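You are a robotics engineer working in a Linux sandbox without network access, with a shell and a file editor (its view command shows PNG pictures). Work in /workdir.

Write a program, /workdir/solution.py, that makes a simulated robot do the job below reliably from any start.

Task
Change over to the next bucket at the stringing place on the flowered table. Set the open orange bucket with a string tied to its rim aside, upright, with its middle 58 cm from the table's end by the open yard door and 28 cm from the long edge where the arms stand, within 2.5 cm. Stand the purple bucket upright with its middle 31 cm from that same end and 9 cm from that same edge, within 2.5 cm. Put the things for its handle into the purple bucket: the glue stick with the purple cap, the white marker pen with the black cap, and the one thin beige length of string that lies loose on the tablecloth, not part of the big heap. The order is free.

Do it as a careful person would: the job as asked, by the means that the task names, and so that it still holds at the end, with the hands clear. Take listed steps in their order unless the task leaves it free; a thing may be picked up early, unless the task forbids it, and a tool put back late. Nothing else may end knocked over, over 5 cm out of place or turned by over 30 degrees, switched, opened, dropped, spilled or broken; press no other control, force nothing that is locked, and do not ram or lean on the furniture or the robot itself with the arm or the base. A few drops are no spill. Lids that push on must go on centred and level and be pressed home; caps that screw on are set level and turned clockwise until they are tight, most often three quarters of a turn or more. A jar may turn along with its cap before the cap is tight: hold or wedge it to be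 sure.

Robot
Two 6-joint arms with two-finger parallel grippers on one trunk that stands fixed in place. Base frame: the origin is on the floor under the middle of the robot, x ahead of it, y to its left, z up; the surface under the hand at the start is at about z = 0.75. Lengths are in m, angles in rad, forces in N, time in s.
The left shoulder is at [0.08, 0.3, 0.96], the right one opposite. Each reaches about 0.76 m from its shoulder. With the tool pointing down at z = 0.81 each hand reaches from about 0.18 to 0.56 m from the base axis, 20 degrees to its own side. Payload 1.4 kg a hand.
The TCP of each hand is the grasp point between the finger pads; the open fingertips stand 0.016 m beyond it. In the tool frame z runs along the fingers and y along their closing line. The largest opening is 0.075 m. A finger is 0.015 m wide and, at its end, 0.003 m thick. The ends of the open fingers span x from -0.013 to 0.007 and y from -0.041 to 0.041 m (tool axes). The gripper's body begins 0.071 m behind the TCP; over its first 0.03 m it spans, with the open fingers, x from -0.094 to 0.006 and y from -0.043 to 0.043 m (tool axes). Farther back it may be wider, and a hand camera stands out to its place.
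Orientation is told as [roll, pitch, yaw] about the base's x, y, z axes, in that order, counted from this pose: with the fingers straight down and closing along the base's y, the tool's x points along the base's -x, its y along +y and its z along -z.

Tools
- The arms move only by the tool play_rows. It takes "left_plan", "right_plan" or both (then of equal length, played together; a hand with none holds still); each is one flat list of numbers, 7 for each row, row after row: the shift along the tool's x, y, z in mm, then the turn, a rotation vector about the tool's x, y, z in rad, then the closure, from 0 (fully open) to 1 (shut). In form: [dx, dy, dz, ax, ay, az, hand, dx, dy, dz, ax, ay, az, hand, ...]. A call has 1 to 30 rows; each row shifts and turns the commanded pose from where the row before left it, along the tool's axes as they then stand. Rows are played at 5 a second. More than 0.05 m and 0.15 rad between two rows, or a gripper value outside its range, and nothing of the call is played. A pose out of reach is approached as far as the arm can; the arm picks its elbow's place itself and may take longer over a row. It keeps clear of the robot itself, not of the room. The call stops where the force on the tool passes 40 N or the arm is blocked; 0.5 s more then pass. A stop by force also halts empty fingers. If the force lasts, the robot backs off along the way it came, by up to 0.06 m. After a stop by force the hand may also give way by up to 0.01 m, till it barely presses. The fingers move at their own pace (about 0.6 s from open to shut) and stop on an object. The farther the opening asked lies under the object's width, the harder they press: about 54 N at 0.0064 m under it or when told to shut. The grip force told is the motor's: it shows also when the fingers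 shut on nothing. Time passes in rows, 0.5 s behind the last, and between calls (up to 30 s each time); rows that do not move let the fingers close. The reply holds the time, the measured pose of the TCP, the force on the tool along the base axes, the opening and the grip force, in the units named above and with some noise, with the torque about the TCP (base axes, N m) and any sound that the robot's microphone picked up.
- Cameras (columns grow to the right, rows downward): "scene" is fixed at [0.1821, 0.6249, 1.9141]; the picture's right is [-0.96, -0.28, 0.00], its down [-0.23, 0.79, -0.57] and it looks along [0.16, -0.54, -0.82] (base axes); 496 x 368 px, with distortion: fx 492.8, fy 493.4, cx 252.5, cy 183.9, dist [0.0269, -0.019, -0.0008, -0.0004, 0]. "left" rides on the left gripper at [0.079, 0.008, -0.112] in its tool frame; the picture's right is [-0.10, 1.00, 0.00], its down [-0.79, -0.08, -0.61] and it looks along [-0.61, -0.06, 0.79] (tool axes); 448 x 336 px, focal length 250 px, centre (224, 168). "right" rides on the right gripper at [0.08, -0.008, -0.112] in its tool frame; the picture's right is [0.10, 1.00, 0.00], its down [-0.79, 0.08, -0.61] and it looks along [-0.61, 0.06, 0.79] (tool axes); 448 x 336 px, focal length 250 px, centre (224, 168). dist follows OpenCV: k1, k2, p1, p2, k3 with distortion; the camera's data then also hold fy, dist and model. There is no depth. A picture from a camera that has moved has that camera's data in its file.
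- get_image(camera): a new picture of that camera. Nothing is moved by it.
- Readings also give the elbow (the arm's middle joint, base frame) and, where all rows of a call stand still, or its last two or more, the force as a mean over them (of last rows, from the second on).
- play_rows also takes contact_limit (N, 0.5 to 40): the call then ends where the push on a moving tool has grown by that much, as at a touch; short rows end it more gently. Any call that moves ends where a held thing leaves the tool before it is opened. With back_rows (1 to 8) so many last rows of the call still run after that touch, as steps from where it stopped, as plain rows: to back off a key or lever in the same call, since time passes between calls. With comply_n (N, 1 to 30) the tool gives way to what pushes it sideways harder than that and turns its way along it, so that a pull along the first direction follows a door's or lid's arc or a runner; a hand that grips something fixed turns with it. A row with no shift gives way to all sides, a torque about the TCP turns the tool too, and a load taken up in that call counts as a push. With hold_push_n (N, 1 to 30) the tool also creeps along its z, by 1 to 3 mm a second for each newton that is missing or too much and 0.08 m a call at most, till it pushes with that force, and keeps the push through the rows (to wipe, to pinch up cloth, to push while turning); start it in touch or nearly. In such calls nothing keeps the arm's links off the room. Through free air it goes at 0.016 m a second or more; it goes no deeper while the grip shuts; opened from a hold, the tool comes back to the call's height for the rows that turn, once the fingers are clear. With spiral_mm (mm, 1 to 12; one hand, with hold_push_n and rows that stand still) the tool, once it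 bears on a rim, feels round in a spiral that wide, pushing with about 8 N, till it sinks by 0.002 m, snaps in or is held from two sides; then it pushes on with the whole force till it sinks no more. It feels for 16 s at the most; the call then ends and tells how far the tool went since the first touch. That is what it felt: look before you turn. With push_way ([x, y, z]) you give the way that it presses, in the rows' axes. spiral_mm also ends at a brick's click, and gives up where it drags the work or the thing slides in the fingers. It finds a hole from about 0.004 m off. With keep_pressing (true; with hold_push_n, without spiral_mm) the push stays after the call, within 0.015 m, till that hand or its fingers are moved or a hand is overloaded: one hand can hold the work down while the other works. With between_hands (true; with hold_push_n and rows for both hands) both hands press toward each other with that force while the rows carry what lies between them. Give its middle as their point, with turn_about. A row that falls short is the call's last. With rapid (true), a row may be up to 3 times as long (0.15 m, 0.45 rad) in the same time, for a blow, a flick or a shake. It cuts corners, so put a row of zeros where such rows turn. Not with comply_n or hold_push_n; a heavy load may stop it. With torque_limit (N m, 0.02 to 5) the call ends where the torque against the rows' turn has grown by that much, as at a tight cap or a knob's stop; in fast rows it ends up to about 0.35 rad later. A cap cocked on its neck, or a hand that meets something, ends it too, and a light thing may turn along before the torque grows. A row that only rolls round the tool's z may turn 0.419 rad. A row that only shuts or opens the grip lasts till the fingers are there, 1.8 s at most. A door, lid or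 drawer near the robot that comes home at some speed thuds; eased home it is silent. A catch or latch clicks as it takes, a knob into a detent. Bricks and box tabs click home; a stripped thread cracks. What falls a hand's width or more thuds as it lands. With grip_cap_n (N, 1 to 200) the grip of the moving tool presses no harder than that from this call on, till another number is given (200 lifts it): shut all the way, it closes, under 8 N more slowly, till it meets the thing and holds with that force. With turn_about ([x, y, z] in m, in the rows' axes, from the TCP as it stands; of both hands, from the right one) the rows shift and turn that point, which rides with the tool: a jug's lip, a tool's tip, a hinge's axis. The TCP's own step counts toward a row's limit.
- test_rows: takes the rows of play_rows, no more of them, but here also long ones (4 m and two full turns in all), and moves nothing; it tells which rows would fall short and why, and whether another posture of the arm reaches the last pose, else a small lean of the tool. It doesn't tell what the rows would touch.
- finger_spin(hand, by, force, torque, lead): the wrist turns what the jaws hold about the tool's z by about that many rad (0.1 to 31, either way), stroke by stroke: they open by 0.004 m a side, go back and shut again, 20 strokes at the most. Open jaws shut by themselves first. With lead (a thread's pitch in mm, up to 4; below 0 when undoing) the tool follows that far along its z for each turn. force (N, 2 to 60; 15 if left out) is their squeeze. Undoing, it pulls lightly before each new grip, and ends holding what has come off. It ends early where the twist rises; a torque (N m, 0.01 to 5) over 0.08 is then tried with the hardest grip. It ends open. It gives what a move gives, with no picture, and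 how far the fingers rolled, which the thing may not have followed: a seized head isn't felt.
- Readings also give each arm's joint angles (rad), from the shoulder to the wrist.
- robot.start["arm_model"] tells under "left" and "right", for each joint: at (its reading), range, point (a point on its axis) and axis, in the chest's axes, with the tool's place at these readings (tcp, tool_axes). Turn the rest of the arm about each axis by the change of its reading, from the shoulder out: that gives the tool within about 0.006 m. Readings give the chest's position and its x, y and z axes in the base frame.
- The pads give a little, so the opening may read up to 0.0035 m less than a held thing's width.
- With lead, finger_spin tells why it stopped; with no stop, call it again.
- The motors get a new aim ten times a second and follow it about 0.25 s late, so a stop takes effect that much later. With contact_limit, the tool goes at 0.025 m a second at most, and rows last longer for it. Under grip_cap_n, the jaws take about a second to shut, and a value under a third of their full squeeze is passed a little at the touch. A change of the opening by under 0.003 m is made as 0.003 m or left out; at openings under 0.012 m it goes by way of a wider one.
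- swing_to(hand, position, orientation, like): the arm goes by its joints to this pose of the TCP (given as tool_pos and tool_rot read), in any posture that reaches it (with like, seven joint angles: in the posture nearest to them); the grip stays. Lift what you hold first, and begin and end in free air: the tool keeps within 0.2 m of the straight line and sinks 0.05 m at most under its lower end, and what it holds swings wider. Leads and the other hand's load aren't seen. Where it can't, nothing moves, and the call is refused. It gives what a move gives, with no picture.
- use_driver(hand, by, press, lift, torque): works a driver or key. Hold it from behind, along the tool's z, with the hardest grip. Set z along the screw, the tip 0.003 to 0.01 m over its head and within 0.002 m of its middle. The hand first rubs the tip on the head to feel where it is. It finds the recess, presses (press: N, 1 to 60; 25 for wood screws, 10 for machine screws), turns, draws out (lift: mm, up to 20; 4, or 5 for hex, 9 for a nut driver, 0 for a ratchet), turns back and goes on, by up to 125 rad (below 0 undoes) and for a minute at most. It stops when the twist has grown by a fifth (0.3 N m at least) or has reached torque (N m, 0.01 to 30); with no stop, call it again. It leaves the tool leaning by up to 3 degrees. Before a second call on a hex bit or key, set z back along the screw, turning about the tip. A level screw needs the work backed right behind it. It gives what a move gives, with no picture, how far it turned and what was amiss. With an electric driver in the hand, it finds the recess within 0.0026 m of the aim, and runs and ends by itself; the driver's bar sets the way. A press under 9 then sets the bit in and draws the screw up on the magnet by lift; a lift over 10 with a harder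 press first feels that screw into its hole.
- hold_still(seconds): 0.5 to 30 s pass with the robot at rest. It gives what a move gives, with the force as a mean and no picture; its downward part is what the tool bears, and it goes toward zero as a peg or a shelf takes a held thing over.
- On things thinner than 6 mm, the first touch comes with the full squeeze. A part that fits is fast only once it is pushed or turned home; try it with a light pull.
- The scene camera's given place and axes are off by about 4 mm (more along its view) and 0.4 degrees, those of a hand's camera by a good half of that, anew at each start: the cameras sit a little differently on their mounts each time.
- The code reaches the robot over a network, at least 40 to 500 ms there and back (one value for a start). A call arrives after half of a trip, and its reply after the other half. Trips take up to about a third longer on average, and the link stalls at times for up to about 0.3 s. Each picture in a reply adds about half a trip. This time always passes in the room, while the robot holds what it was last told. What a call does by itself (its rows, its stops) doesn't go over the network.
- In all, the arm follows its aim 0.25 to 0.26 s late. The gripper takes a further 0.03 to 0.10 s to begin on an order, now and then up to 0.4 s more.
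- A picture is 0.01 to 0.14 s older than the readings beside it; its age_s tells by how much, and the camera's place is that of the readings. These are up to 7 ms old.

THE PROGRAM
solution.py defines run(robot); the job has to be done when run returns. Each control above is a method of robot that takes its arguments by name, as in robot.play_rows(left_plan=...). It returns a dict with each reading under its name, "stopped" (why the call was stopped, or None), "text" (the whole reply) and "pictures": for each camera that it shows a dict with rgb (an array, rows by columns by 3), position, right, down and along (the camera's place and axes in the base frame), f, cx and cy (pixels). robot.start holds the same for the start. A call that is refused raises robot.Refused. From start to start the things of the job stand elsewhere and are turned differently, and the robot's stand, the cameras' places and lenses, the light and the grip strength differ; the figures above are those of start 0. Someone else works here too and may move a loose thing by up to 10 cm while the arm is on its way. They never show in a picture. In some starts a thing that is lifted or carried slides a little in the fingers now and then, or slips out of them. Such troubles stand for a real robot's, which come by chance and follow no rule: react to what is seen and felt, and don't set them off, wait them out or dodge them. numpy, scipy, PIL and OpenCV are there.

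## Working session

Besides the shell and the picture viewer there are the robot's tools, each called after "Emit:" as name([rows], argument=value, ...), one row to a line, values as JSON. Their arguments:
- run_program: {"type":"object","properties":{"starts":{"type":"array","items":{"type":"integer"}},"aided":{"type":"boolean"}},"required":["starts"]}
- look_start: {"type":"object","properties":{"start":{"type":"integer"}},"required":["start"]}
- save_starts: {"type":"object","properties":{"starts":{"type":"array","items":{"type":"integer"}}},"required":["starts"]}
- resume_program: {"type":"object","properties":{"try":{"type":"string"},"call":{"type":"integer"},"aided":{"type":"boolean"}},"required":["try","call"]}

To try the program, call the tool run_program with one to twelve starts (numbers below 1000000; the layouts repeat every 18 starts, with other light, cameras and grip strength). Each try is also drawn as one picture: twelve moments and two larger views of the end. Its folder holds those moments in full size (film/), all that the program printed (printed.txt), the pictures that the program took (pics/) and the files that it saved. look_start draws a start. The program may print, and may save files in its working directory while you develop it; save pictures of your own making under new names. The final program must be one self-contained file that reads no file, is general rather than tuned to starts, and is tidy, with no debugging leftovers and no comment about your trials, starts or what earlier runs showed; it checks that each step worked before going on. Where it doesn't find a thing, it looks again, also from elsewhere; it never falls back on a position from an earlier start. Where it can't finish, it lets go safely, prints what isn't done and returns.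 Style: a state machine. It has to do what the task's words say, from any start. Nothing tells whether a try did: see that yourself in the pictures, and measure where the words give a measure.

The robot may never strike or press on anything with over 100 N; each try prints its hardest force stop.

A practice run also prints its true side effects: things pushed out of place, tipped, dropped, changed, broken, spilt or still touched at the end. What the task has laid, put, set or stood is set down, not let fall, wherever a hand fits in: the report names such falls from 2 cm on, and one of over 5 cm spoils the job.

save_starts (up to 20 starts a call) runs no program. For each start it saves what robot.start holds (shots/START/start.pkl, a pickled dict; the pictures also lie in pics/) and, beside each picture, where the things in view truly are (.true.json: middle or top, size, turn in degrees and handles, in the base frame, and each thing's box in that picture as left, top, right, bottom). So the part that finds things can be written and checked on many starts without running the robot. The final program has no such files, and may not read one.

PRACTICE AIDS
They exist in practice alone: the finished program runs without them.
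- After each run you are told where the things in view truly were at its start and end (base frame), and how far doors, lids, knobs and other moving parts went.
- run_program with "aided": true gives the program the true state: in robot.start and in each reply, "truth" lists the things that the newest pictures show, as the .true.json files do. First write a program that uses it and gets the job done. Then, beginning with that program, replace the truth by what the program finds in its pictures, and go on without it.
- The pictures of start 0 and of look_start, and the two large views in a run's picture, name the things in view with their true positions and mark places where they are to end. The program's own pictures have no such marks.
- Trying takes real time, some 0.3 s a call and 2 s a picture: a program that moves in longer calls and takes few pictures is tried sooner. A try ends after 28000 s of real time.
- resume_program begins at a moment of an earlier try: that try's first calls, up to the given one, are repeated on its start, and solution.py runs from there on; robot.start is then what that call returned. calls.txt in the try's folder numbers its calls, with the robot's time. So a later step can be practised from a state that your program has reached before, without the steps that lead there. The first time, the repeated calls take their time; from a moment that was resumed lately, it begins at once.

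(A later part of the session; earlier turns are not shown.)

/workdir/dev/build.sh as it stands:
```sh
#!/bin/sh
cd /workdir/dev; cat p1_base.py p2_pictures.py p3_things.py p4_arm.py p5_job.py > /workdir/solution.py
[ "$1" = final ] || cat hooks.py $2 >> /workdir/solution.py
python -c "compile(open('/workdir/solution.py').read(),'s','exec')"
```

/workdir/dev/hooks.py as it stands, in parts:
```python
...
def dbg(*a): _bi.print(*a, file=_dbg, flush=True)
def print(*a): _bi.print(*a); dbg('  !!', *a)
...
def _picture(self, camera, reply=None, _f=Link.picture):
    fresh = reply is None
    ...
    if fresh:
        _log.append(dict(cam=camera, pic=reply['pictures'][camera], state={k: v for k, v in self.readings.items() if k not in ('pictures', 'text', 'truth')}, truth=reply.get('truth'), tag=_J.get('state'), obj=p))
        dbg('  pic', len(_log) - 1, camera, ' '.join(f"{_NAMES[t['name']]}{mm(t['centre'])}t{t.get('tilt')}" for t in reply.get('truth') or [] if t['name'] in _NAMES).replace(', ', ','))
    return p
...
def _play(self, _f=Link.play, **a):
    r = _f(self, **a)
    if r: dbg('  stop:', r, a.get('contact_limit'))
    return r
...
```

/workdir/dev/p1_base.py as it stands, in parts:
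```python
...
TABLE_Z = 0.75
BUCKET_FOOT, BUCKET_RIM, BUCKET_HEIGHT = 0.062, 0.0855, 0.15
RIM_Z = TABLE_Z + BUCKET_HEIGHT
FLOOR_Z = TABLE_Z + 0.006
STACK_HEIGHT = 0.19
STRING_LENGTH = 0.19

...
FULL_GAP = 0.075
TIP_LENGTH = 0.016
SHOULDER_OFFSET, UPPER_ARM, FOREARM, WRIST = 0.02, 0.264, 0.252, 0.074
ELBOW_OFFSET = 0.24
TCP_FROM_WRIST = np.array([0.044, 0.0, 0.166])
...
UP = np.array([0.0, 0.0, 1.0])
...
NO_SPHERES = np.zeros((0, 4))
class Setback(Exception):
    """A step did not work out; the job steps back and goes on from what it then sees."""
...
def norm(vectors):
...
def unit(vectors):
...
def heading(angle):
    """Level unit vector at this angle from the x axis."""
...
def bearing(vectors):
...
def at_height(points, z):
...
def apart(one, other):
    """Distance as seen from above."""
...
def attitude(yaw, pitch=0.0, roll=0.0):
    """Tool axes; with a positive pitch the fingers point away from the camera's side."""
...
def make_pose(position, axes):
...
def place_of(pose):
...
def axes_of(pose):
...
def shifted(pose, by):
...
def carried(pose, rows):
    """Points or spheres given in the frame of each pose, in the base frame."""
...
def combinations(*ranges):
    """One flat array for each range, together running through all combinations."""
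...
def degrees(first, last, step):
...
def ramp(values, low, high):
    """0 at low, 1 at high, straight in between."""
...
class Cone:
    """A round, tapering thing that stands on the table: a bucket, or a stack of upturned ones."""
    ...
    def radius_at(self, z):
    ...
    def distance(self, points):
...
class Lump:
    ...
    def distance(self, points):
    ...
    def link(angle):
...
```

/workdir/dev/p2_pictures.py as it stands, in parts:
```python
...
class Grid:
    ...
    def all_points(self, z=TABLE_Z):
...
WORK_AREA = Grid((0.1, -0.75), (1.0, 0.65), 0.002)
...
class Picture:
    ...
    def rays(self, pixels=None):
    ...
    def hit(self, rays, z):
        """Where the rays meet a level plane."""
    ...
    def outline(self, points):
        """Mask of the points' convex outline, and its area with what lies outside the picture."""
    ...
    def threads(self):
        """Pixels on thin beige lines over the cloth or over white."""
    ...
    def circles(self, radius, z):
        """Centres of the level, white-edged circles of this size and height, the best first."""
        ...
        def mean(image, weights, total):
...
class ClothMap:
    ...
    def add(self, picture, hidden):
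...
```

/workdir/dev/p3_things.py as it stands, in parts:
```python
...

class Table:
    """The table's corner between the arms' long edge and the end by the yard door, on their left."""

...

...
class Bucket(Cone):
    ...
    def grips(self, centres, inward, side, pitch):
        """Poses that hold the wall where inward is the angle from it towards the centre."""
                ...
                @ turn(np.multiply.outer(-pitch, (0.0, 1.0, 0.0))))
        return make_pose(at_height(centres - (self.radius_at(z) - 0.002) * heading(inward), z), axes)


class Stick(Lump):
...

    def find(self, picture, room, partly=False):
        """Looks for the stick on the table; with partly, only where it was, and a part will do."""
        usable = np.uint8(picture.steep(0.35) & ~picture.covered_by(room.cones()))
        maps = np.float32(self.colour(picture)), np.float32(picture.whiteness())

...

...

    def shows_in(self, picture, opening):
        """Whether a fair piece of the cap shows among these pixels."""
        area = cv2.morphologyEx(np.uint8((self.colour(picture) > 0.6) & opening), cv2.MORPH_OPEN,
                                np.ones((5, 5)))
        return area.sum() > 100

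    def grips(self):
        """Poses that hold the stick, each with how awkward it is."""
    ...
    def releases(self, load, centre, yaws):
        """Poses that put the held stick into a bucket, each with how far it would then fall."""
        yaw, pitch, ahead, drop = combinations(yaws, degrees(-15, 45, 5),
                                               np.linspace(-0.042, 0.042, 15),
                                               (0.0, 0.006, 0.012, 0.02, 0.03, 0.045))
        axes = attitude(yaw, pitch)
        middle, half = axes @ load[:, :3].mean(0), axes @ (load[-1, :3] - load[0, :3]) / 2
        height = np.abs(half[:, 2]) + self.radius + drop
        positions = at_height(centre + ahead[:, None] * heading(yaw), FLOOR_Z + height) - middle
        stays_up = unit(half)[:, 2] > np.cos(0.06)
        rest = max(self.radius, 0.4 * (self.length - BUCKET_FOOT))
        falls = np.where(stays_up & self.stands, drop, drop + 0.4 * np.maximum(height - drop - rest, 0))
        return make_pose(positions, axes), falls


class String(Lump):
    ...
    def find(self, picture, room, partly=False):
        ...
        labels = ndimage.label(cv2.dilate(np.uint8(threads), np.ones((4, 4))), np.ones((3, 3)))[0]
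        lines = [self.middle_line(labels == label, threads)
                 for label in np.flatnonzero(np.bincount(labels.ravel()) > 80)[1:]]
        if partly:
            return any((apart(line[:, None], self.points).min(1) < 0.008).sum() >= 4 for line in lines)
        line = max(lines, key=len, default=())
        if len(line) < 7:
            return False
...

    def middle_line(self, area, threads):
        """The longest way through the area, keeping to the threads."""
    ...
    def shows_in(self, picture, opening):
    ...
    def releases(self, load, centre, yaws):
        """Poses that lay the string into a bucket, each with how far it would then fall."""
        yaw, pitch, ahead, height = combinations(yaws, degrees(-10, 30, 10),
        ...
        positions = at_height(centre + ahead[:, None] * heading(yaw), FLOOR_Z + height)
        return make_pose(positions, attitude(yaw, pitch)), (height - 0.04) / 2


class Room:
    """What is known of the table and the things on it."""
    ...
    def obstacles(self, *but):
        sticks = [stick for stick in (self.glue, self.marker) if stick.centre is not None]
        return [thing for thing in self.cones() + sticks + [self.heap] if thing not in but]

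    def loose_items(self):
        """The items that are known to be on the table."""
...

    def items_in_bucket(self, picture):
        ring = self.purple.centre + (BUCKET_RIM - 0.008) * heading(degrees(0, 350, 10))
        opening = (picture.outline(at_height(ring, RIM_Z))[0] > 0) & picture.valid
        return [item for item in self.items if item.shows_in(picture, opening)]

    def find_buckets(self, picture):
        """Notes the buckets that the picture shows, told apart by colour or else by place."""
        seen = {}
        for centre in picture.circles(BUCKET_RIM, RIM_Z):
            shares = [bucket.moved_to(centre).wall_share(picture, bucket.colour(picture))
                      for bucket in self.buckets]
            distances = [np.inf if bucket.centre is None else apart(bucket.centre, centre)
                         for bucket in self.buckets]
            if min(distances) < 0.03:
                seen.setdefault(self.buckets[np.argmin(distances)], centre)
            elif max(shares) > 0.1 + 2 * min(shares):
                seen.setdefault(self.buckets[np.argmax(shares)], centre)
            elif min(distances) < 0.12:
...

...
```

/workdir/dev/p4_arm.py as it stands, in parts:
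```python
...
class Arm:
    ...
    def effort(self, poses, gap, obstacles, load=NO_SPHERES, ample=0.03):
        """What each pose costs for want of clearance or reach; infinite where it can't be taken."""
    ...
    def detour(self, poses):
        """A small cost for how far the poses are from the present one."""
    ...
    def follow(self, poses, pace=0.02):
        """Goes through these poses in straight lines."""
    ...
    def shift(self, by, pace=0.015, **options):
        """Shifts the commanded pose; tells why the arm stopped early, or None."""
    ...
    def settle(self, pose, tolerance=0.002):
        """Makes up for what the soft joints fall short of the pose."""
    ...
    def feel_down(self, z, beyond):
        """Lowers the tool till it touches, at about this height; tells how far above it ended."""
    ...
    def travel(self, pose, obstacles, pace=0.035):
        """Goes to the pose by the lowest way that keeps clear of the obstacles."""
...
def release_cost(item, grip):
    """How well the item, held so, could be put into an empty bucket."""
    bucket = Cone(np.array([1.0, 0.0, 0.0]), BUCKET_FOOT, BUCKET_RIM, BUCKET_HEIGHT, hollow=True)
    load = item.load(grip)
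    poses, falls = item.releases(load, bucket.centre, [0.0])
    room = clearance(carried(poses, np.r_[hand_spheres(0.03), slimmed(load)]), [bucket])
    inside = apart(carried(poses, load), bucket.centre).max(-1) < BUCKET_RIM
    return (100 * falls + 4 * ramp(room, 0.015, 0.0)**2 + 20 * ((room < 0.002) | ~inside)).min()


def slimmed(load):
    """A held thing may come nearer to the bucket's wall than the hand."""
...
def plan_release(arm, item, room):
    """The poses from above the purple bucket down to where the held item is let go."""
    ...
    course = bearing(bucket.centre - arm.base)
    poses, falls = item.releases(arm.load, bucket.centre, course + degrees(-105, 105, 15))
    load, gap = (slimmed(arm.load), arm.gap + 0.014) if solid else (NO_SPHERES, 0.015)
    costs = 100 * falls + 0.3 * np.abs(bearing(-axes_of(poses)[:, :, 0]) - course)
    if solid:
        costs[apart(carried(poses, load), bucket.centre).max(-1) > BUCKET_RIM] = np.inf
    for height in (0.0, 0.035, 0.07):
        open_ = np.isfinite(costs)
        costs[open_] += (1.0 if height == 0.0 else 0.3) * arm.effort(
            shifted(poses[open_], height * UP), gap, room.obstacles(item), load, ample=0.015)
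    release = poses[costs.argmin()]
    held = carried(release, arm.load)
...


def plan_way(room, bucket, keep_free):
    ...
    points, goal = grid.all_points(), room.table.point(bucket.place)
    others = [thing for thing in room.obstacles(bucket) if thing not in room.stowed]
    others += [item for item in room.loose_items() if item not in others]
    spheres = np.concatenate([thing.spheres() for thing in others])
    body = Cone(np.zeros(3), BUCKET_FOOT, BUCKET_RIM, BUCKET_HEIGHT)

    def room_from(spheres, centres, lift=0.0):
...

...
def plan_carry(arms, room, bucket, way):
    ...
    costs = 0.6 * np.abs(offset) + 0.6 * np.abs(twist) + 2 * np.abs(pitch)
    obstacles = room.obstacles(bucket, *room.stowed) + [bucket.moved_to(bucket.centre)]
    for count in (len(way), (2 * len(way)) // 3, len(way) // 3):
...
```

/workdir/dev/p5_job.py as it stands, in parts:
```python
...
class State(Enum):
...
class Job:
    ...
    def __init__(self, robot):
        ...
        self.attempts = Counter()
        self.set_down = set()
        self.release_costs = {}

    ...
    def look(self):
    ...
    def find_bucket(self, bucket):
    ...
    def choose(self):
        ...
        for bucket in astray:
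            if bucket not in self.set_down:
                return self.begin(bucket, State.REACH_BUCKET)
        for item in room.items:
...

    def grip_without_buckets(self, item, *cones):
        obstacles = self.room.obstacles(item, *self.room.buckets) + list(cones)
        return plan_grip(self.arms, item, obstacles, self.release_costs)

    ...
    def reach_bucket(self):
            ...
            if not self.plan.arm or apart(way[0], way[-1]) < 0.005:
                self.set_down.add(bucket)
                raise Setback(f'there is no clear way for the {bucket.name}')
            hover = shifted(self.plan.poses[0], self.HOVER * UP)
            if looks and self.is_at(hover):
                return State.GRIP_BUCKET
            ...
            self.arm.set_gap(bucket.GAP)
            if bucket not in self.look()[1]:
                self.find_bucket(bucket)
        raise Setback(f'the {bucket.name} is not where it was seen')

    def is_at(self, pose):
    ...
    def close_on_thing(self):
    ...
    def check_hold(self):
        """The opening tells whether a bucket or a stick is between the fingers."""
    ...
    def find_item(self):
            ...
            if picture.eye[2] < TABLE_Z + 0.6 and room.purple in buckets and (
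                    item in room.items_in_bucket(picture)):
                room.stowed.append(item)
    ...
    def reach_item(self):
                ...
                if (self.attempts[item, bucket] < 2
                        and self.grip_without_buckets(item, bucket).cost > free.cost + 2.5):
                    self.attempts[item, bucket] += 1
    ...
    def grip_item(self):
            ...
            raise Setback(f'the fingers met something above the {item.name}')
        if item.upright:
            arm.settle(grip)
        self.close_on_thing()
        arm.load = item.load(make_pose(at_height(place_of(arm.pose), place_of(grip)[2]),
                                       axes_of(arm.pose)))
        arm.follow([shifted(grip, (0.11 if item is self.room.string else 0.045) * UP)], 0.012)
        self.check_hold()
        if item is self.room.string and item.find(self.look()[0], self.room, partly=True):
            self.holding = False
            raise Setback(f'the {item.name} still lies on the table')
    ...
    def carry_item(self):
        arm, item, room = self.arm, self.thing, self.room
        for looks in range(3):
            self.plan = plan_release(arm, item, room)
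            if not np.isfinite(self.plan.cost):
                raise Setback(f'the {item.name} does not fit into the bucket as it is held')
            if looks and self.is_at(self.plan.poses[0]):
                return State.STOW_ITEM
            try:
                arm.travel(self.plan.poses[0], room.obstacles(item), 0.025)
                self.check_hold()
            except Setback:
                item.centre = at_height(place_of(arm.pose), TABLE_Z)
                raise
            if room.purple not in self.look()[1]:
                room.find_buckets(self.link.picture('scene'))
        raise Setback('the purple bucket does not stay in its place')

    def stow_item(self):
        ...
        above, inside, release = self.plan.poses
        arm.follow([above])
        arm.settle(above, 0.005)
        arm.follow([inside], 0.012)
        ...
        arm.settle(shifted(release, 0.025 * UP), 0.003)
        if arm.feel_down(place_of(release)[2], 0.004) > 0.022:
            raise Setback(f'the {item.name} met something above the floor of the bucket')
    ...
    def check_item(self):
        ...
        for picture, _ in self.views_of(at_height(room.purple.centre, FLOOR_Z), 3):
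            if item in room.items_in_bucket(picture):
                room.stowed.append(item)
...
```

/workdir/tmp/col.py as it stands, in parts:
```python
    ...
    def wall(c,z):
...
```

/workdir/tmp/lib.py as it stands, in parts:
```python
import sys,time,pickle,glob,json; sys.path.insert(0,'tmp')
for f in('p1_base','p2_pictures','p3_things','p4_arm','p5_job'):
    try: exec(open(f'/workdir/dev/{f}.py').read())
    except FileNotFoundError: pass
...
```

```bash
cd /workdir; cp -r dev dev_v1; python - <<'E'
import re
def sub(f,a,b):
    s=open(f).read(); assert s.count(a)==1,(f,a,s.count(a)); open(f,'w').write(s.replace(a,b))
p1,p3,p4,p5=('dev/'+n+'.py' for n in('p1_base','p3_things','p4_arm','p5_job'))
sub(p1,'STRING_LENGTH = 0.19','STRING_LENGTH = 0.21')
sub(p1,'TIP_LENGTH = 0.016\n','TIP_LENGTH = 0.016\nPAD_OFFSET = 0.009\n')
sub(p3,'''        return make_pose(at_height(centres - (self.radius_at(z) - 0.002) * heading(inward), z), axes)
''','''        pads = at_height(centres - (self.radius_at(z) - 0.002) * heading(inward), z)
        return make_pose(pads + PAD_OFFSET * axes[..., 0], axes)
''')
sub(p3,'''    def shows_in(self, picture, opening):
        """Whether a fair piece of the cap shows among these pixels."""
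        area = cv2.morphologyEx(np.uint8((self.colour(picture) > 0.6) & opening), cv2.MORPH_OPEN,
                                np.ones((5, 5)))
        return area.sum() > 100
''','''    def find_in_bucket(self, picture, opening):
        """Looks for a fair piece of the cap among the pixels of the bucket's opening."""
        area = cv2.morphologyEx(np.uint8((self.colour(picture) > 0.6) & opening), cv2.MORPH_OPEN,
                                np.ones((5, 5)))
        if area.sum() > 100 and self.centre is not None and self.upright:
            cap = picture.hit(picture.rays(np.argwhere(area).mean(0)[::-1]),
                              FLOOR_Z + self.length - 0.015)
            self.centre = at_height(cap, FLOOR_Z + self.length / 2)
        return area.sum() > 100
''')
sub(p3,'''        """Poses that put the held stick into a bucket, each with how far it would then fall."""
        yaw, pitch, ahead, drop = combinations(yaws, degrees(-15, 45, 5),
                                               np.linspace(-0.042, 0.042, 15),
                                               (0.0, 0.006, 0.012, 0.02, 0.03, 0.045))
        axes = attitude(yaw, pitch)
        middle, half = axes @ load[:, :3].mean(0), axes @ (load[-1, :3] - load[0, :3]) / 2
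        height = np.abs(half[:, 2]) + self.radius + drop
        positions = at_height(centre + ahead[:, None] * heading(yaw), FLOOR_Z + height) - middle
        stays_up = unit(half)[:, 2] > np.cos(0.06)
        rest = max(self.radius, 0.4 * (self.length - BUCKET_FOOT))
        falls = np.where(stays_up & self.stands, drop, drop + 0.4 * np.maximum(height - drop - rest, 0))
        return make_pose(positions, axes), falls
''','''        """Poses that put the held stick into a bucket, each with a cost for how far it would sink.

        It is stood up near the wall, which leaves room for the next thing, or leant on the wall.
        """
        yaw, pitch, ahead, drop = combinations(yaws, degrees(-15, 45, 5),
                                               np.linspace(-0.042, 0.042, 15),
                                               (0.0, 0.006, 0.012, 0.02, 0.03, 0.045))
        axes = attitude(yaw, pitch)
        half = axes @ (load[-1, :3] - load[0, :3]) / 2
        half *= np.where(half[:, 2:] < 0, -1, 1)
        offset, height = ahead[:, None] * heading(yaw), half[:, 2] + self.radius
        positions = at_height(centre + offset, FLOOR_Z + height + drop) - axes @ load[:, :3].mean(0)
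        to_wall = BUCKET_FOOT + 0.003 - ((offset - half) * unit(at_height(half, 0.0))).sum(-1)
        leaning = self.radius + np.sqrt(np.maximum(norm(half)**2 - to_wall**2 / 4, 0.0))
        standing = self.stands & (unit(half)[:, 2] > np.cos(0.06))
        falls = drop + np.where(standing, 0.0, np.maximum(height - np.maximum(leaning, 0.02), 0.0))
        costs = fall_cost(falls) + standing * 2 * ramp(np.abs(ahead), 0.042, 0.0)
        return make_pose(positions, axes), costs
''')
sub(p3,'''class Table:''','''def fall_cost(falls):
    return 100 * falls + 2 * ramp(falls, 0.012, 0.022) + 10 * ramp(falls, 0.035, 0.05)


class Table:''')
sub(p3,'''    def find(self, picture, room, partly=False):
        """Looks for the string on the table; with partly, only where it was, and a part will do."""
        points = WORK_AREA.all_points()
''','''    def lines(self, picture, room):
        """The beige lines on the table that belong neither to the heap nor to the orange bucket."""
        points = WORK_AREA.all_points()
''')
sub(p3,'''        lines = [self.middle_line(labels == label, threads)
                 for label in np.flatnonzero(np.bincount(labels.ravel()) > 80)[1:]]
        if partly:
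            return any((apart(line[:, None], self.points).min(1) < 0.008).sum() >= 4 for line in lines)
        line = max(lines, key=len, default=())
''','''        return [self.middle_line(labels == label, threads)
                for label in np.flatnonzero(np.bincount(labels.ravel()) > 80)[1:]]

    def lies_along(self, points, picture, room):
        return any((cdist(points, line).min(1) < 0.008).sum() >= 4
                   for line in self.lines(picture, room))

    def stayed_behind(self, picture, room, hand):
        """Whether it lies as before on the camera's side of the hand, where it can't be hanging."""
        towards_camera = unit(at_height(picture.eye - hand, 0.0))
        return self.lies_along(self.points[(self.points - hand) @ towards_camera > 0.015],
                               picture, room)

    def find(self, picture, room, partly=False):
        """Looks for the string on the table; with partly, only where it was, and a part will do."""
        if partly:
            return self.lies_along(self.points, picture, room)
        line = max(self.lines(picture, room), key=len, default=())
''')
sub(p3,'''    def shows_in(self, picture, opening):
        return (picture.threads() & opening).sum() > 60
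''','''    def find_in_bucket(self, picture, opening):
        """Looks for a fair length of thread among the pixels of the bucket's opening."""
        pixels = np.argwhere(picture.threads() & opening)[:, ::-1]
        if len(pixels) > 60:
            self.points = picture.hit(picture.rays(pixels[::len(pixels) // 60]), FLOOR_Z)
        return len(pixels) > 60
''')
sub(p3,'''        """Poses that lay the string into a bucket, each with how far it would then fall."""''','''        """Poses that lay the string into a bucket, each with a cost for how far it would fall."""''')
sub(p3,'''attitude(yaw, pitch)), (height - 0.04) / 2''','''attitude(yaw, pitch)), fall_cost((height - 0.04) / 2)''')
sub(p3,'''        sticks = [stick for stick in (self.glue, self.marker) if stick.centre is not None]
''','''        sticks = [item for item in self.loose_items() if item is not self.string]
''')
sub(p3,'''    def items_in_bucket(self, picture):
        ring = self.purple.centre + (BUCKET_RIM - 0.008) * heading(degrees(0, 350, 10))
        opening = (picture.outline(at_height(ring, RIM_Z))[0] > 0) & picture.valid
        return [item for item in self.items if item.shows_in(picture, opening)]
''','''    def find_in_bucket(self, item, picture):
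        ring = self.purple.centre + (BUCKET_RIM - 0.008) * heading(degrees(0, 350, 10))
        opening = (picture.outline(at_height(ring, RIM_Z))[0] > 0) & picture.valid
        return item.find_in_bucket(picture, opening)
''')
sub(p3,'''        for centre in picture.circles(BUCKET_RIM, RIM_Z):
            shares =''','''        for centre in picture.circles(BUCKET_RIM, RIM_Z):
            sight = unit(at_height(centre, RIM_Z) - picture.eye)
            if any(apart(picture.hit(sight, TABLE_Z + stack.height), stack.centre) < 0.04
                   for stack in self.stacks):
                continue
            shares =''')
sub(p3,'''            elif max(shares) > 0.1 + 2 * min(shares):
''','''            elif max(shares) > 0.1 + 2 * min(shares) and (min(distances) < 0.13 or sight[2] < -0.7):
''')
# planning
sub(p4,'''    poses, falls = item.releases(load, bucket.centre, [0.0])''','''    poses, costs = item.releases(load, bucket.centre, [0.0])''')
sub(p4,'''    return (100 * falls + 4 * ramp''','''    return (costs + 4 * ramp''')
sub(p4,'''    poses, falls = item.releases(arm.load, bucket.centre, course + degrees(-105, 105, 15))
    load, gap = (slimmed(arm.load), arm.gap + 0.014) if solid else (NO_SPHERES, 0.015)
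    costs = 100 * falls + 0.3 * np.abs(bearing(-axes_of(poses)[:, :, 0]) - course)
    if solid:
        costs[apart(carried(poses, load), bucket.centre).max(-1) > BUCKET_RIM] = np.inf
    for height in (0.0, 0.035, 0.07):
        open_ = np.isfinite(costs)
        costs[open_] += (1.0 if height == 0.0 else 0.3) * arm.effort(
            shifted(poses[open_], height * UP), gap, room.obstacles(item), load, ample=0.015)
''','''    poses, costs = item.releases(arm.load, bucket.centre, course + degrees(-105, 105, 15))
    load, gap = (slimmed(arm.load), arm.gap + 0.014) if solid else (NO_SPHERES, 0.015)
    costs += 0.2 * np.abs(bearing(-axes_of(poses)[:, :, 0]) - course) + 3 * arm.detour(poses)
    if solid:
        held = carried(poses, load)
        costs[apart(held, bucket.centre).max(-1) > BUCKET_RIM] = np.inf
        if item.upright and room.string in room.stowed:
            costs += 1.5 * ramp(room.string.distance(held[:, 0, :3]), 0.02, 0.008)
    obstacles = room.obstacles(item) + [other for other in room.stowed if isinstance(other, Stick)
                                        and other.centre is not None]
    for height, weight in ((0.0, 1.0), (0.035, 0.3), (0.07, 0.3)):
        open_ = np.isfinite(costs)
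        costs[open_] += weight * arm.effort(shifted(poses[open_], height * UP), gap, obstacles, load,
                                            ample=0.015)
''')
sub(p4,'''    others = [thing for thing in room.obstacles(bucket) if thing not in room.stowed]
    others += [item for item in room.loose_items() if item not in others]
    spheres = np.concatenate([thing.spheres() for thing in others])
''','''    spheres = np.concatenate([thing.spheres()
                              for thing in room.obstacles(bucket, *room.items) + room.loose_items()])
''')
sub(p4,'room.obstacles(bucket, *room.stowed) + [bucket','room.obstacles(bucket) + [bucket')
# job
sub(p5,'self.set_down = set()','self.set_down = {}')
sub(p5,'''            if bucket not in self.set_down:
''','''            if bucket not in self.set_down or apart(bucket.centre, self.set_down[bucket]) > 0.03:
''')
sub(p5,'''        obstacles = self.room.obstacles(item, *self.room.buckets) + list(cones)
''','''        """The best grip at the item in its turn, with these cones in place of the buckets."""
        room = self.room
        gone = room.items[:room.items.index(item) + 1]
        obstacles = room.obstacles(*gone, *room.buckets) + list(cones)
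''')
sub(p5,'''                self.set_down.add(bucket)
                raise''','''                self.set_down[bucket] = bucket.centre
                raise''')
sub(p5,'''        self.set_down.add(bucket)
        if bucket not in self.look()[1]:
            self.find_bucket(bucket)
''','''        if bucket not in self.look()[1]:
            self.find_bucket(bucket)
        self.set_down[bucket] = bucket.centre
''')
sub(p5,'''                    item in room.items_in_bucket(picture)):''','''                    room.find_in_bucket(item, picture)):''')
sub(p5,'''            if item in room.items_in_bucket(picture):''','''            if room.find_in_bucket(item, picture):''')
sub(p5,'free.cost + 2.5','free.cost + 2.0')
sub(p5,'''        if item.upright:
            arm.settle(grip)
        self.close_on_thing()
''','''        if item.upright:
            arm.settle(grip)
        elif item is self.room.string:
            arm.shift(-0.009 * UP, 0.005)
        self.close_on_thing()
''')
sub(p5,'''(0.11 if item is self.room.string else 0.045)''','''(0.13 if item is self.room.string else 0.045)''')
sub(p5,'''        if item is self.room.string and item.find(self.look()[0], self.room, partly=True):
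''','''        if item is self.room.string and item.stayed_behind(self.look()[0], self.room, place_of(grip)):
''')
sub(p5,'''        for looks in range(3):
            self.plan = plan_release(arm, item, room)
            if not np.isfinite(self.plan.cost):
                raise Setback(f'the {item.name} does not fit into the bucket as it is held')
            if looks and self.is_at(self.plan.poses[0]):
                return State.STOW_ITEM
            try:
                arm.travel(self.plan.poses[0], room.obstacles(item), 0.025)
                self.check_hold()
            except Setback:
                item.centre = at_height(place_of(arm.pose), TABLE_Z)
                raise
            if room.purple not in self.look()[1]:
                room.find_buckets(self.link.picture('scene'))
        raise Setback('the purple bucket does not stay in its place')
''','''        confirmed = False
        for _ in range(4):
            self.plan = plan_release(arm, item, room)
            if not np.isfinite(self.plan.cost):
                raise Setback(f'the {item.name} does not fit into the bucket as it is held')
            try:
                arm.travel(self.plan.poses[0], room.obstacles(item), 0.025)
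                self.check_hold()
            except Setback:
                item.centre = at_height(place_of(arm.pose), TABLE_Z)
                raise
            if confirmed:
                return State.STOW_ITEM
            expected = room.purple.centre
            picture, buckets = self.look()
            if room.purple in buckets:
                for other in room.stowed:
                    room.find_in_bucket(other, picture)
            else:
                room.find_buckets(self.link.picture('scene'))
            confirmed = apart(room.purple.centre, expected) < 0.02
        raise Setback('the purple bucket does not stay in its place')
''')
sub(p5,'''        arm.follow([above])
        arm.settle(above, 0.005)''','''        arm.settle(above, 0.005)''')
sub(p5,'''arm.feel_down(place_of(release)[2], 0.004) > 0.022''','''arm.feel_down(place_of(release)[2], 0.007) > 0.022''')
h='dev/hooks.py'
sub(h,"if t['name'] in _NAMES)","if t['name'] in _NAMES and t.get('tilt') != 180)")
sub(h,"dbg('  stop:', r, a.get('contact_limit'))","dbg('  stop:', r.split('; the commanded')[0].replace('the force on the tool changed by as much as was asked', 'touch'), a.get('contact_limit'))")
E
python tmp/t_marker.py | head -0; cat > tmp/t_rc.py <<'E'
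exec(open('/workdir/tmp/lib.py').read())
m=Room().marker; m.centre=np.array([0.32,-0.23,0.759]); m.axis=np.array([1.,0,0])
poses,c=m.grips()
rc=np.array([release_cost(m,p) for p in poses]).reshape(2,7,7)
np.set_printoptions(linewidth=150,precision=1,suppress=True)
print(rc[0])
m=Room().glue; m.centre=np.array([0.32,-0.23,0.762]); m.axis=np.array([1.,0,0])
poses,c=m.grips()
print(np.array([release_cost(m,p) for p in poses]).reshape(2,7,7)[0])
E
python tmp/t_rc.py
```

```text
[[ 3.5  5.8  3.9  2.3  1.5  0.9  0.4]
 [ 3.3  3.   2.4  2.4  2.4  2.   1.1]
 [ 2.9  3.1  3.8  3.5  2.4  2.7  2. ]
 [ 2.3  3.5  4.9  5.7  6.5  3.2  2.9]
 [ 1.2  2.3  4.7  6.4  7.1  8.   6.1]
 [ 0.7  1.9  4.5  6.5  8.6 15.9 15.2]
 [ 0.6  1.1  3.9  7.2 11.5 16.1 20.5]]
[[ 3.3  2.7  2.7  1.5  1.5  1.1  1.2]
 [ 4.6  3.7  3.8  2.6  2.2  1.9  1.5]
 [ 5.1  4.9  4.2  5.7  3.5  3.   2. ]
 [ 4.4  5.6  6.4  5.9  7.4  6.   3. ]
 [ 5.   5.7  6.5  6.5  7.7  6.8  5.4]
 [ 5.1  5.7  6.5  7.6 11.5 14.7  8. ]
 [ 4.6  4.8  6.1  7.7 13.4 18.3 17.7]]Exception ignored on flushing sys.stdout:
BrokenPipeError: [Errno 32] Broken pipe
```

```bash
cd /workdir; cat > tmp/ed.py <<'E'
def sub(f,a,b):
    s=open(f).read(); assert s.count(a)==1,(f,a,s.count(a)); open(f,'w').write(s.replace(a,b))
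p1,p2,p3,p4,p5=('/workdir/dev/'+n+'.py' for n in('p1_base','p2_pictures','p3_things','p4_arm','p5_job'))
hk='/workdir/dev/hooks.py'
E
python - <<'E'
exec(open('tmp/ed.py').read())
sub(p4,'''    """How well the item, held so, could be put into an empty bucket."""
    bucket = Cone(np.array([1.0, 0.0, 0.0]), BUCKET_FOOT, BUCKET_RIM, BUCKET_HEIGHT, hollow=True)
''','''    """How well the stick, held so, could be put into a bucket; the marker finds the glue there."""
    bucket = Cone(np.array([1.0, 0.0, 0.0]), BUCKET_FOOT, BUCKET_RIM, BUCKET_HEIGHT, hollow=True)
    obstacles = [bucket] if item.stands else [bucket, Cone(np.array([1.0, 0.045]), 0.01, 0.01, 0.1)]
''')
sub(p4,'slimmed(load)]), [bucket])','slimmed(load)]), obstacles)')
E
python tmp/t_rc.py | head -7; sh dev/build.sh
```

```text
[[ 5.9  6.1  7.1  3.5  1.6  0.9  0.4]
 [ 3.6  4.9  5.8  3.4  2.7  2.   1.1]
 [ 3.9  4.5  5.6  5.7  3.3  2.7  2. ]
 [ 2.3  4.2  4.9  5.7  6.5  3.3  2.9]
 [ 1.2  2.3  4.9  6.4  7.3 12.4  7.3]
 [ 0.7  1.9  4.5  6.5  8.6 15.9 16. ]
 [ 0.6  1.1  3.9  7.2 11.5 16.1 20.5]]
```

Emit:
run_program(starts=[7,4,1], aided=true)

```text
start 7: the program ran to its end; ended at 241 s after 84 calls; force stops 0; side effects: none; picture: runs/009_start7/film.png
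truly, at the start (base frame, m): paper bucket with a string middle [0.365, -0.09, 0.826], turned -66.0 degrees; work table top [0.55, -0.29, 0.75], turned -90.0 degrees; paper bucket middle [0.54, -0.05, 0.825], turned -90.0 degrees; glue stick middle [0.307, -0.308, 0.798], turned -134.0 degrees; marker pen middle [0.32, -0.23, 0.759], turned 0.0 degrees; stray string middle [0.337, 0.221, 0.751]; bundle string middle [0.409, -0.366, 0.779]; bundle string middle [0.411, -0.368, 0.779]; bundle string middle [0.414, -0.366, 0.777]; bundle string middle [0.401, -0.373, 0.78]; bundle string middle [0.41, -0.367, 0.777]; bundle string middle [0.409, -0.371, 0.779]; bundle string middle [0.405, -0.374, 0.781]; bundle string middle [0.404, -0.372, 0.779]; bundle string middle [0.398, -0.376, 0.78]; bundle string middle [0.405, -0.371, 0.777]
truly, at the end (base frame, m): paper bucket with a string middle [0.391, -0.145, 0.826], turned -51.0 degrees; work table top [0.55, -0.29, 0.75], turned -90.0 degrees; paper bucket middle [0.54, -0.05, 0.825], turned -90.0 degrees; glue stick middle [0.307, -0.308, 0.798], turned -134.0 degrees; stray string middle [0.337, 0.221, 0.751]; string offcut middle [0.312, -0.503, 0.782]; long loose string middle [0.402, -0.514, 0.803]; string offcut middle [0.326, -0.413, 0.766]; string heap middle [0.404, -0.512, 0.773]; bundle string middle [0.395, -0.385, 0.78]; bundle string middle [0.391, -0.382, 0.778]; bundle string middle [0.397, -0.385, 0.779]; bundle string middle [0.397, -0.383, 0.78]; bundle string middle [0.393, -0.377, 0.779]; bundle string middle [0.398, -0.376, 0.78]; bundle string middle [0.401, -0.377, 0.779]
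SURVEY: the orange bucket is not seen standing on the table
Not done: the loose string is not in the purple bucket; the glue stick is not in the purple bucket; the marker pen is not in the purple bucket; the orange bucket is not at its place; the purple bucket is not at its place.

start 4: the program ran to its end; ended at 315 s after 153 calls; force stops 0; side effects: marker was dropped, not set down; marker pen was let fall 37 cm into its place; picture: runs/009_start4/film.png
truly, at the start (base frame, m): paper bucket with a string middle [0.415, 0.01, 0.826], turned -66.0 degrees; work table top [0.6, -0.19, 0.75], turned -90.0 degrees; paper bucket middle [0.59, 0.05, 0.825], turned -90.0 degrees; glue stick middle [0.379, -0.171, 0.798], turned -123.0 degrees; marker pen middle [0.37, -0.13, 0.759], turned 0.0 degrees; stray string middle [0.387, 0.321, 0.751]; bundle string middle [0.445, -0.285, 0.78]; bundle string middle [0.441, -0.282, 0.778]; bundle string middle [0.447, -0.283, 0.78]; bundle string middle [0.443, -0.277, 0.779]; bundle string middle [0.447, -0.285, 0.779]; bundle string middle [0.448, -0.276, 0.78]; bundle string middle [0.451, -0.277, 0.779]; bundle string middle [0.451, -0.273, 0.78]; bundle string middle [0.449, -0.276, 0.777]; string offcut middle [0.376, -0.313, 0.766]
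truly, at the end (base frame, m): paper bucket with a string middle [0.582, -0.143, 0.826], turned -92.0 degrees; paper bucket middle [0.381, 0.133, 0.825], turned -95.0 degrees; glue stick middle [0.356, 0.102, 0.807], turned 6.0 degrees; marker pen middle [0.349, -0.104, 0.758], turned 10.0 degrees; stray string middle [0.375, 0.165, 0.76]; string offcut middle [0.362, -0.403, 0.782]; long loose string middle [0.452, -0.414, 0.803]; string heap middle [0.454, -0.412, 0.773]; string offcut middle [0.376, -0.313, 0.766]; tumbler middle [0.39, -0.73, 0.796], turned -90.0 degrees; bundle string middle [0.445, -0.285, 0.78]; bundle string middle [0.441, -0.282, 0.778]; bundle string middle [0.447, -0.285, 0.779]; bundle string middle [0.443, -0.277, 0.779]; bundle string middle [0.448, -0.276, 0.78]; bundle string middle [0.451, -0.277, 0.779]
GRIP_BUCKET: the fingers met something above the purple bucket
CARRY_ITEM: the marker pen does not fit into the bucket as it is held
CARRY_ITEM: the marker pen does not fit into the bucket as it is held
CARRY_ITEM: the marker pen does not fit into the bucket as it is held
CARRY_ITEM: the marker pen does not fit into the bucket as it is held
CARRY_ITEM: the marker pen does not fit into the bucket as it is held
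CARRY_ITEM: the marker pen does not fit into the bucket as it is held
CARRY_ITEM: the marker pen does not fit into the bucket as it is held
CARRY_ITEM: the marker pen does not fit into the bucket as it is held
Not done: the marker pen is not in the purple bucket.

start 1: the program ran to its end; ended at 423 s after 197 calls; force stops 0; side effects: marker pen was let fall 4 cm into its place; picture: runs/009_start1/film.png
truly, at the start (base frame, m): paper bucket with a string middle [0.295, 0.01, 0.826], turned 177.0 degrees; work table top [0.5, -0.19, 0.75], turned -90.0 degrees; paper bucket middle [0.49, 0.05, 0.825], turned -90.0 degrees; glue stick middle [0.263, -0.231, 0.798], turned 174.0 degrees; marker pen middle [0.27, -0.13, 0.759], turned 0.0 degrees; stray string middle [0.287, 0.321, 0.751]; string offcut middle [0.401, -0.31, 0.791]; bundle string middle [0.355, -0.274, 0.781]; bundle string middle [0.359, -0.271, 0.779]; bundle string middle [0.361, -0.268, 0.779]; bundle string middle [0.351, -0.277, 0.779]; bundle string middle [0.351, -0.273, 0.78]; bundle string middle [0.347, -0.283, 0.78]; bundle string middle [0.359, -0.266, 0.779]; bundle string middle [0.364, -0.266, 0.777]; bundle string middle [0.353, -0.277, 0.778]
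truly, at the end (base frame, m): paper bucket with a string middle [0.482, -0.135, 0.826], turned 147.0 degrees; paper bucket middle [0.29, 0.127, 0.825], turned -100.0 degrees; glue stick middle [0.277, 0.092, 0.807], turned -82.0 degrees; marker pen middle [0.291, 0.126, 0.78], turned 12.0 degrees; stray string middle [0.276, 0.134, 0.759]; string offcut middle [0.262, -0.403, 0.782]; long loose string middle [0.352, -0.414, 0.803]; string heap middle [0.354, -0.412, 0.773]; tumbler middle [0.29, -0.73, 0.796], turned -90.0 degrees; string offcut middle [0.276, -0.313, 0.766]; string offcut middle [0.401, -0.31, 0.791]; bundle string middle [0.345, -0.285, 0.78]; bundle string middle [0.347, -0.285, 0.779]; bundle string middle [0.347, -0.283, 0.78]; bundle string middle [0.341, -0.282, 0.778]; bundle string middle [0.343, -0.277, 0.779]
GRIP_BUCKET: the fingers met something above the purple bucket
GRIP_ITEM: the fingers met something above the marker pen
The job is done.
```

```bash
cd /workdir; head -24 runs/009_start7/dbg.txt | cut -c1-180; echo; grep -v '^  pic' runs/009_start4/dbg.txt | sed -n 8,110p | cut -c1-170
```

```text
SURVEY  t 0.0
  pic 0 scene O[365,-90,826]t0 P[540,-50,825]t0 G[307,-308,798]t0 M[320,-230,759]t0 S[337,221,751]tNone
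  pic 1 right O[365,-90,826]t0 P[540,-50,825]t0 G[307,-308,798]t0 M[320,-230,759]t0 S[337,221,751]tNone
   at [378, -332, 999] [67.7, -1.0, -1.4] err [-1, 0, 5] [-1.6, -0.6, 3.1]  mount [-2, -1, 0]
  pic 2 right O[365,-90,826]t0 P[540,-50,825]t0 G[307,-308,798]t0 M[320,-230,759]t0 S[337,221,751]tNone
   at [388, -131, 994] [-69.7, 0.4, 0.4] err [-1, 0, 3] [-1.7, -0.8, 3.0]  mount [-2, -1, 0]
  pic 3 left O[365,-90,826]t0 P[540,-50,825]t0 G[307,-308,798]t0 M[320,-230,759]t0 S[337,221,751]tNone
   at [429, 219, 997] [25.0, 3.6, -2.8] err [0, 0, 0] [0.0, 0.0, 0.0] NOREG mount [2, 2, -10]
  pic 4 left O[365,-90,826]t0 P[540,-50,825]t0 G[307,-308,798]t0 M[320,-230,759]t0 S[337,221,751]tNone
   at [369, 211, 994] [84.3, -0.3, 0.6] err [-1, 2, 1] [-0.1, 0.4, -0.2]  mount [2, 2, -10]
  pic 5 left O[365,-90,826]t0 P[540,-50,825]t0 G[307,-308,798]t0 M[320,-230,759]t0 S[337,221,751]tNone
   at [399, 203, 997] [-74.4, 0.7, 0.1] err [-1, 2, 1] [-0.5, 0.1, -0.1]  mount [2, 2, -9]
  pic 6 right O[365,-90,826]t0 P[540,-50,825]t0 G[307,-308,798]t0 M[320,-230,759]t0 S[337,221,751]tNone
   at [418, -99, 997] [30.2, 8.8, -0.7] err [0, 1, 3] [-1.9, -1.5, 3.0]  mount [-2, -1, 0]
  pic 7 left O[365,-90,826]t0 P[540,-50,825]t0 G[307,-308,798]t0 M[320,-230,759]t0 S[337,221,751]tNone
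   at [437, 302, 1000] [60.0, 2.5, -3.6] err [-2, 4, 3] [-0.4, -0.0, -0.1]  mount [1, 1, -7]
  pic 8 left O[365,-90,826]t0 P[540,-50,825]t0 G[307,-308,798]t0 M[320,-230,759]t0 S[337,221,751]tNone
   at [338, 150, 993] [59.9, -0.4, 0.3] err [-3, 4, 3] [-0.4, 0.1, -0.0]  mount [1, 1, -7]
  pic 9 left O[365,-90,826]t0 P[540,-50,825]t0 G[307,-308,798]t0 M[320,-230,759]t0 S[337,221,751]tNone
   at [399, 420, 996] [90.4, 0.2, -0.4] err [-3, 4, 3] [-0.4, 0.1, -0.0] NOREG mount [1, 1, -7]
  pic 10 scene O[365,-90,826]t0 P[540,-50,825]t0 G[307,-308,798]t0 M[320,-230,759]t0 S[337,221,751]tNone
  pic 11 left O[365,-90,826]t0 P[540,-50,825]t0 G[307,-308,798]t0 M[320,-230,759]t0 S[337,221,751]tNone
   at [288, 78, 912] [-149.0, -14.4, 1.1] err [-4, 3, 1] [-0.7, 0.3, -0.0]  mount [1, 1, -7]
  pic 12 left O[384,-155,826]t0 P[540,-50,825]t0 G[307,-308,798]t0 M[320,-231,759]t2 S[337,221,751]tNone

CHOOSE  t 46.9
REACH_BUCKET orange bucket t 46.9
   at [341, -42, 948] [-49.1, 0.1, 10.8] err [-5, -1, 3] [0.4, -2.0, 2.9]  mount [-1, 0, 2]
    O[413,6,750] P[588,44,750] S[400,296,750] G[378,-173,798] M[369,-134,759] cpu 4.2
   plan 0.09 right ([346, -41, 887], [-49.1, -0.0, 11.0]) ([496, -159, 887], [-73.3, -0.0, 11.0])
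GRIP_BUCKET orange bucket t 63.7
   feel -3 at [347, -41, 884] F [-1.3, -0.4, 1.9]
   gap 0.0034
CARRY_BUCKET orange bucket t 72.0
   gap 0.0031
SET_BUCKET_DOWN orange bucket t 78.8
   feel -3 at [500, -159, 884] F [-0.1, 0.8, 3.2]
   at [495, -161, 938] [-73.2, 0.4, 9.5] err [-5, -3, 3] [-0.3, -1.8, 2.9]  mount [-1, 0, 2]
    O[578,-147,750] P[588,44,750] S[400,296,750] G[378,-173,798] M[369,-134,759] cpu 0.8
CHOOSE orange bucket t 85.4
REACH_BUCKET purple bucket t 85.4
   at [512, 72, 951] [63.8, -0.1, -11.0] err [-2, 1, 2] [0.1, 0.9, 2.0]  mount [1, 1, -1]
    O[578,-147,750] P[588,45,750] S[400,296,750] G[378,-173,798] M[369,-134,759] cpu 1.7
   plan 0.1 left ([511, 73, 887], [64.3, -0.0, -11.0]) ([311, 156, 887], [62.0, -0.0, -11.0])
GRIP_BUCKET purple bucket t 97.1
  stop: stopped in row 2 (left hand): touch 5.0
  stop: stopped in row 2 (left hand): touch 9.0
   feel 34 at [511, 74, 921] F [3.0, -0.8, 0.1]
   gap 0.0439
  !! GRIP_BUCKET: the fingers met something above the purple bucket
RECOVER purple bucket t 101.1
   at [458, 112, 1055] [-29.1, 24.0, -0.7] err [-5, 0, 1] [-0.1, 1.5, 1.9]  mount [1, 1, -1]
    O[577,-146,750] P[588,46,750] S[400,296,750] G[378,-173,798] M[369,-134,759] cpu 1.3
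CHOOSE purple bucket t 111.4
REACH_BUCKET purple bucket t 111.4
   at [519, 93, 952] [-115.1, 0.4, 11.1] err [-3, 2, -2] [-0.0, 1.5, 2.0]  mount [1, 1, -1]
    O[579,-145,750] P[589,46,750] S[400,296,750] G[378,-173,798] M[369,-134,759] cpu 2.3
   plan 0.1 left ([519, 89, 887], [-115.7, -0.0, 11.0]) ([320, 172, 887], [-118.0, -0.0, 11.0])
GRIP_BUCKET purple bucket t 120.8
  stop: stopped in row 2 (left hand): touch 5.0
   feel 2 at [519, 88, 889] F [1.7, -1.2, 0.6]
   gap 0.0034
CARRY_BUCKET purple bucket t 128.3
   gap 0.0034
SET_BUCKET_DOWN purple bucket t 133.5
  stop: stopped in row 6 (left hand): touch 5.0
   feel 1 at [325, 169, 888] F [0.6, 0.9, 0.2]
   at [324, 171, 941] [-118.2, 0.3, 11.9] err [-3, 2, -3] [-0.1, 1.4, 1.7]  mount [1, 1, -1]
    O[579,-145,750] P[390,124,750] S[400,296,750] G[378,-173,798] M[369,-134,759] cpu 0.6
CHOOSE purple bucket t 140.3
FIND_ITEM loose string t 140.3
   at [389, 267, 951] [-104.5, -13.5, 1.5] err [-2, -1, -2] [-0.6, 1.2, 2.0]  mount [1, 1, -1]
    O[579,-145,750] P[390,124,750] S[380,299,750] G[378,-173,798] M[369,-134,759] cpu 1.2
REACH_ITEM loose string t 144.1
   at [386, 291, 869] [-20.5, 11.8, -0.4] err [-2, -5, 0] [-0.7, 0.8, 1.8]  mount [1, 1, -1]
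    O[579,-145,750] P[390,124,750] S[380,299,750] G[378,-173,798] M[369,-134,759] cpu 1.4
   plan 0.24 left ([380, 299, 766], [-20.2, 10.0, 0.0])
GRIP_ITEM loose string t 155.1
  stop: stopped in row 8 (left hand): touch 5.0
   feel 2 at [381, 300, 768] F [2.5, -1.0, 1.3]
   at [382, 298, 890] [-20.1, 10.1, -0.7] err [-2, -4, 0] [-0.6, 0.8, 2.0]  mount [1, 1, -1]
   gap 0.0
CARRY_ITEM loose string t 166.3
   at [390, 127, 1051] [-28.1, 12.9, -0.7] err [-4, -2, 0] [-0.0, 1.1, 2.1]  mount [1, 1, -1]
   plan 1.26 left ([389, 124, 1046], [-28.2, 12.0, 0.0]) ([353, 143, 796], [-28.2, -0.0, 0.0])
   gap 0.0
STOW_ITEM loose string t 175.2
   feel -6 at [355, 141, 790] F [-0.8, -1.4, 2.4]
CHECK_ITEM loose string t 189.1
   at [372, 111, 954] [-134.4, -14.6, 0.6] err [-2, 1, -1] [0.6, 0.9, 2.0]  mount [1, 1, -1]
CHOOSE loose string t 198.1
FIND_ITEM glue stick t 198.1
   at [375, -203, 965] [-89.7, -14.7, 1.3] err [-4, -3, 4] [-0.4, -2.5, 2.8]  mount [-1, 0, 2]
    O[577,-146,750] P[381,127,750] S[380,299,750] G[378,-177,798] M[369,-134,759] cpu 1.9
REACH_ITEM glue stick t 215.0
   at [379, -177, 893] [-74.5, 13.6, -1.1] err [-5, -2, 1] [0.2, -1.4, 3.0]  mount [-1, 0, 2]
    O[577,-146,750] P[381,127,750] S[380,299,750] G[378,-179,798] M[369,-134,759] cpu 1.1
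   plan 0.09 right ([378, -179, 833], [-75.0, 15.0, 0.0])
GRIP_ITEM glue stick t 220.2
   feel -1 at [378, -178, 832] F [-1.6, 0.0, 1.2]
   gap 0.0235
CARRY_ITEM glue stick t 228.6
   at [385, 119, 1021] [52.2, 36.1, 0.2] err [-5, -2, 1] [0.2, -1.4, 3.0] NOREG mount [-1, 0, 2]
   plan 1.17 right ([372, 128, 1018], [53.9, 35.0, -0.0]) ([351, 98, 844], [53.9, 15.0, 0.0])
   gap 0.0235
STOW_ITEM glue stick t 241.3
  stop: stopped in row 4 (right hand): touch 5.0
  stop: stopped in row 2 (right hand): touch 9.0
   feel 15 at [353, 98, 859] F [-0.4, -0.3, -0.9]
CHECK_ITEM glue stick t 253.0
   at [385, 149, 957] [74.1, -15.5, -0.9] err [-2, 1, -1] [0.6, 0.9, 2.0] NOREG mount [1, 1, -1]
CHOOSE glue stick t 262.3
FIND_ITEM marker pen t 262.3
   at [381, -167, 905] [-60.0, -14.6, 1.1] err [-1, -3, 2] [0.2, -2.2, 2.5]  mount [-1, 0, 2]
    O[577,-146,750] P[377,129,750] S[380,299,750] G[352,100,804] M[369,-134,759] cpu 2.0
REACH_ITEM marker pen t 270.9
   at [319, -134, 847] [-0.9, 14.0, 0.5] err [-3, -3, 2] [0.2, -1.7, 2.8]  mount [-1, 0, 2]
   at [355, -136, 849] [-0.5, 34.4, 0.3] err [-2, -5, 3] [-0.2, -1.6, 2.8]  mount [-1, 0, 2]
    O[577,-146,750] P[377,129,750] S[380,299,750] G[352,100,804] M[368,-134,759] cpu 2.2
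   plan 2.34 right ([352, -134, 766], [-0.6, 35.0, 0.0])
GRIP_ITEM marker pen t 284.7
  stop: stopped in row 9 (right hand): touch 5.0
   feel 2 at [356, -131, 768] F [0.6, 0.6, 0.5]
   gap 0.0153
CARRY_ITEM marker pen t 293.8
   plan inf right ([378, 133, 1002], [-46.8, -18.6, 16.3]) ([351, 166, 828], [-51.5, -15.0, 0.0])
   gap 0.0153
  !! CARRY_ITEM: the marker pen does not fit into the bucket as it is held
```

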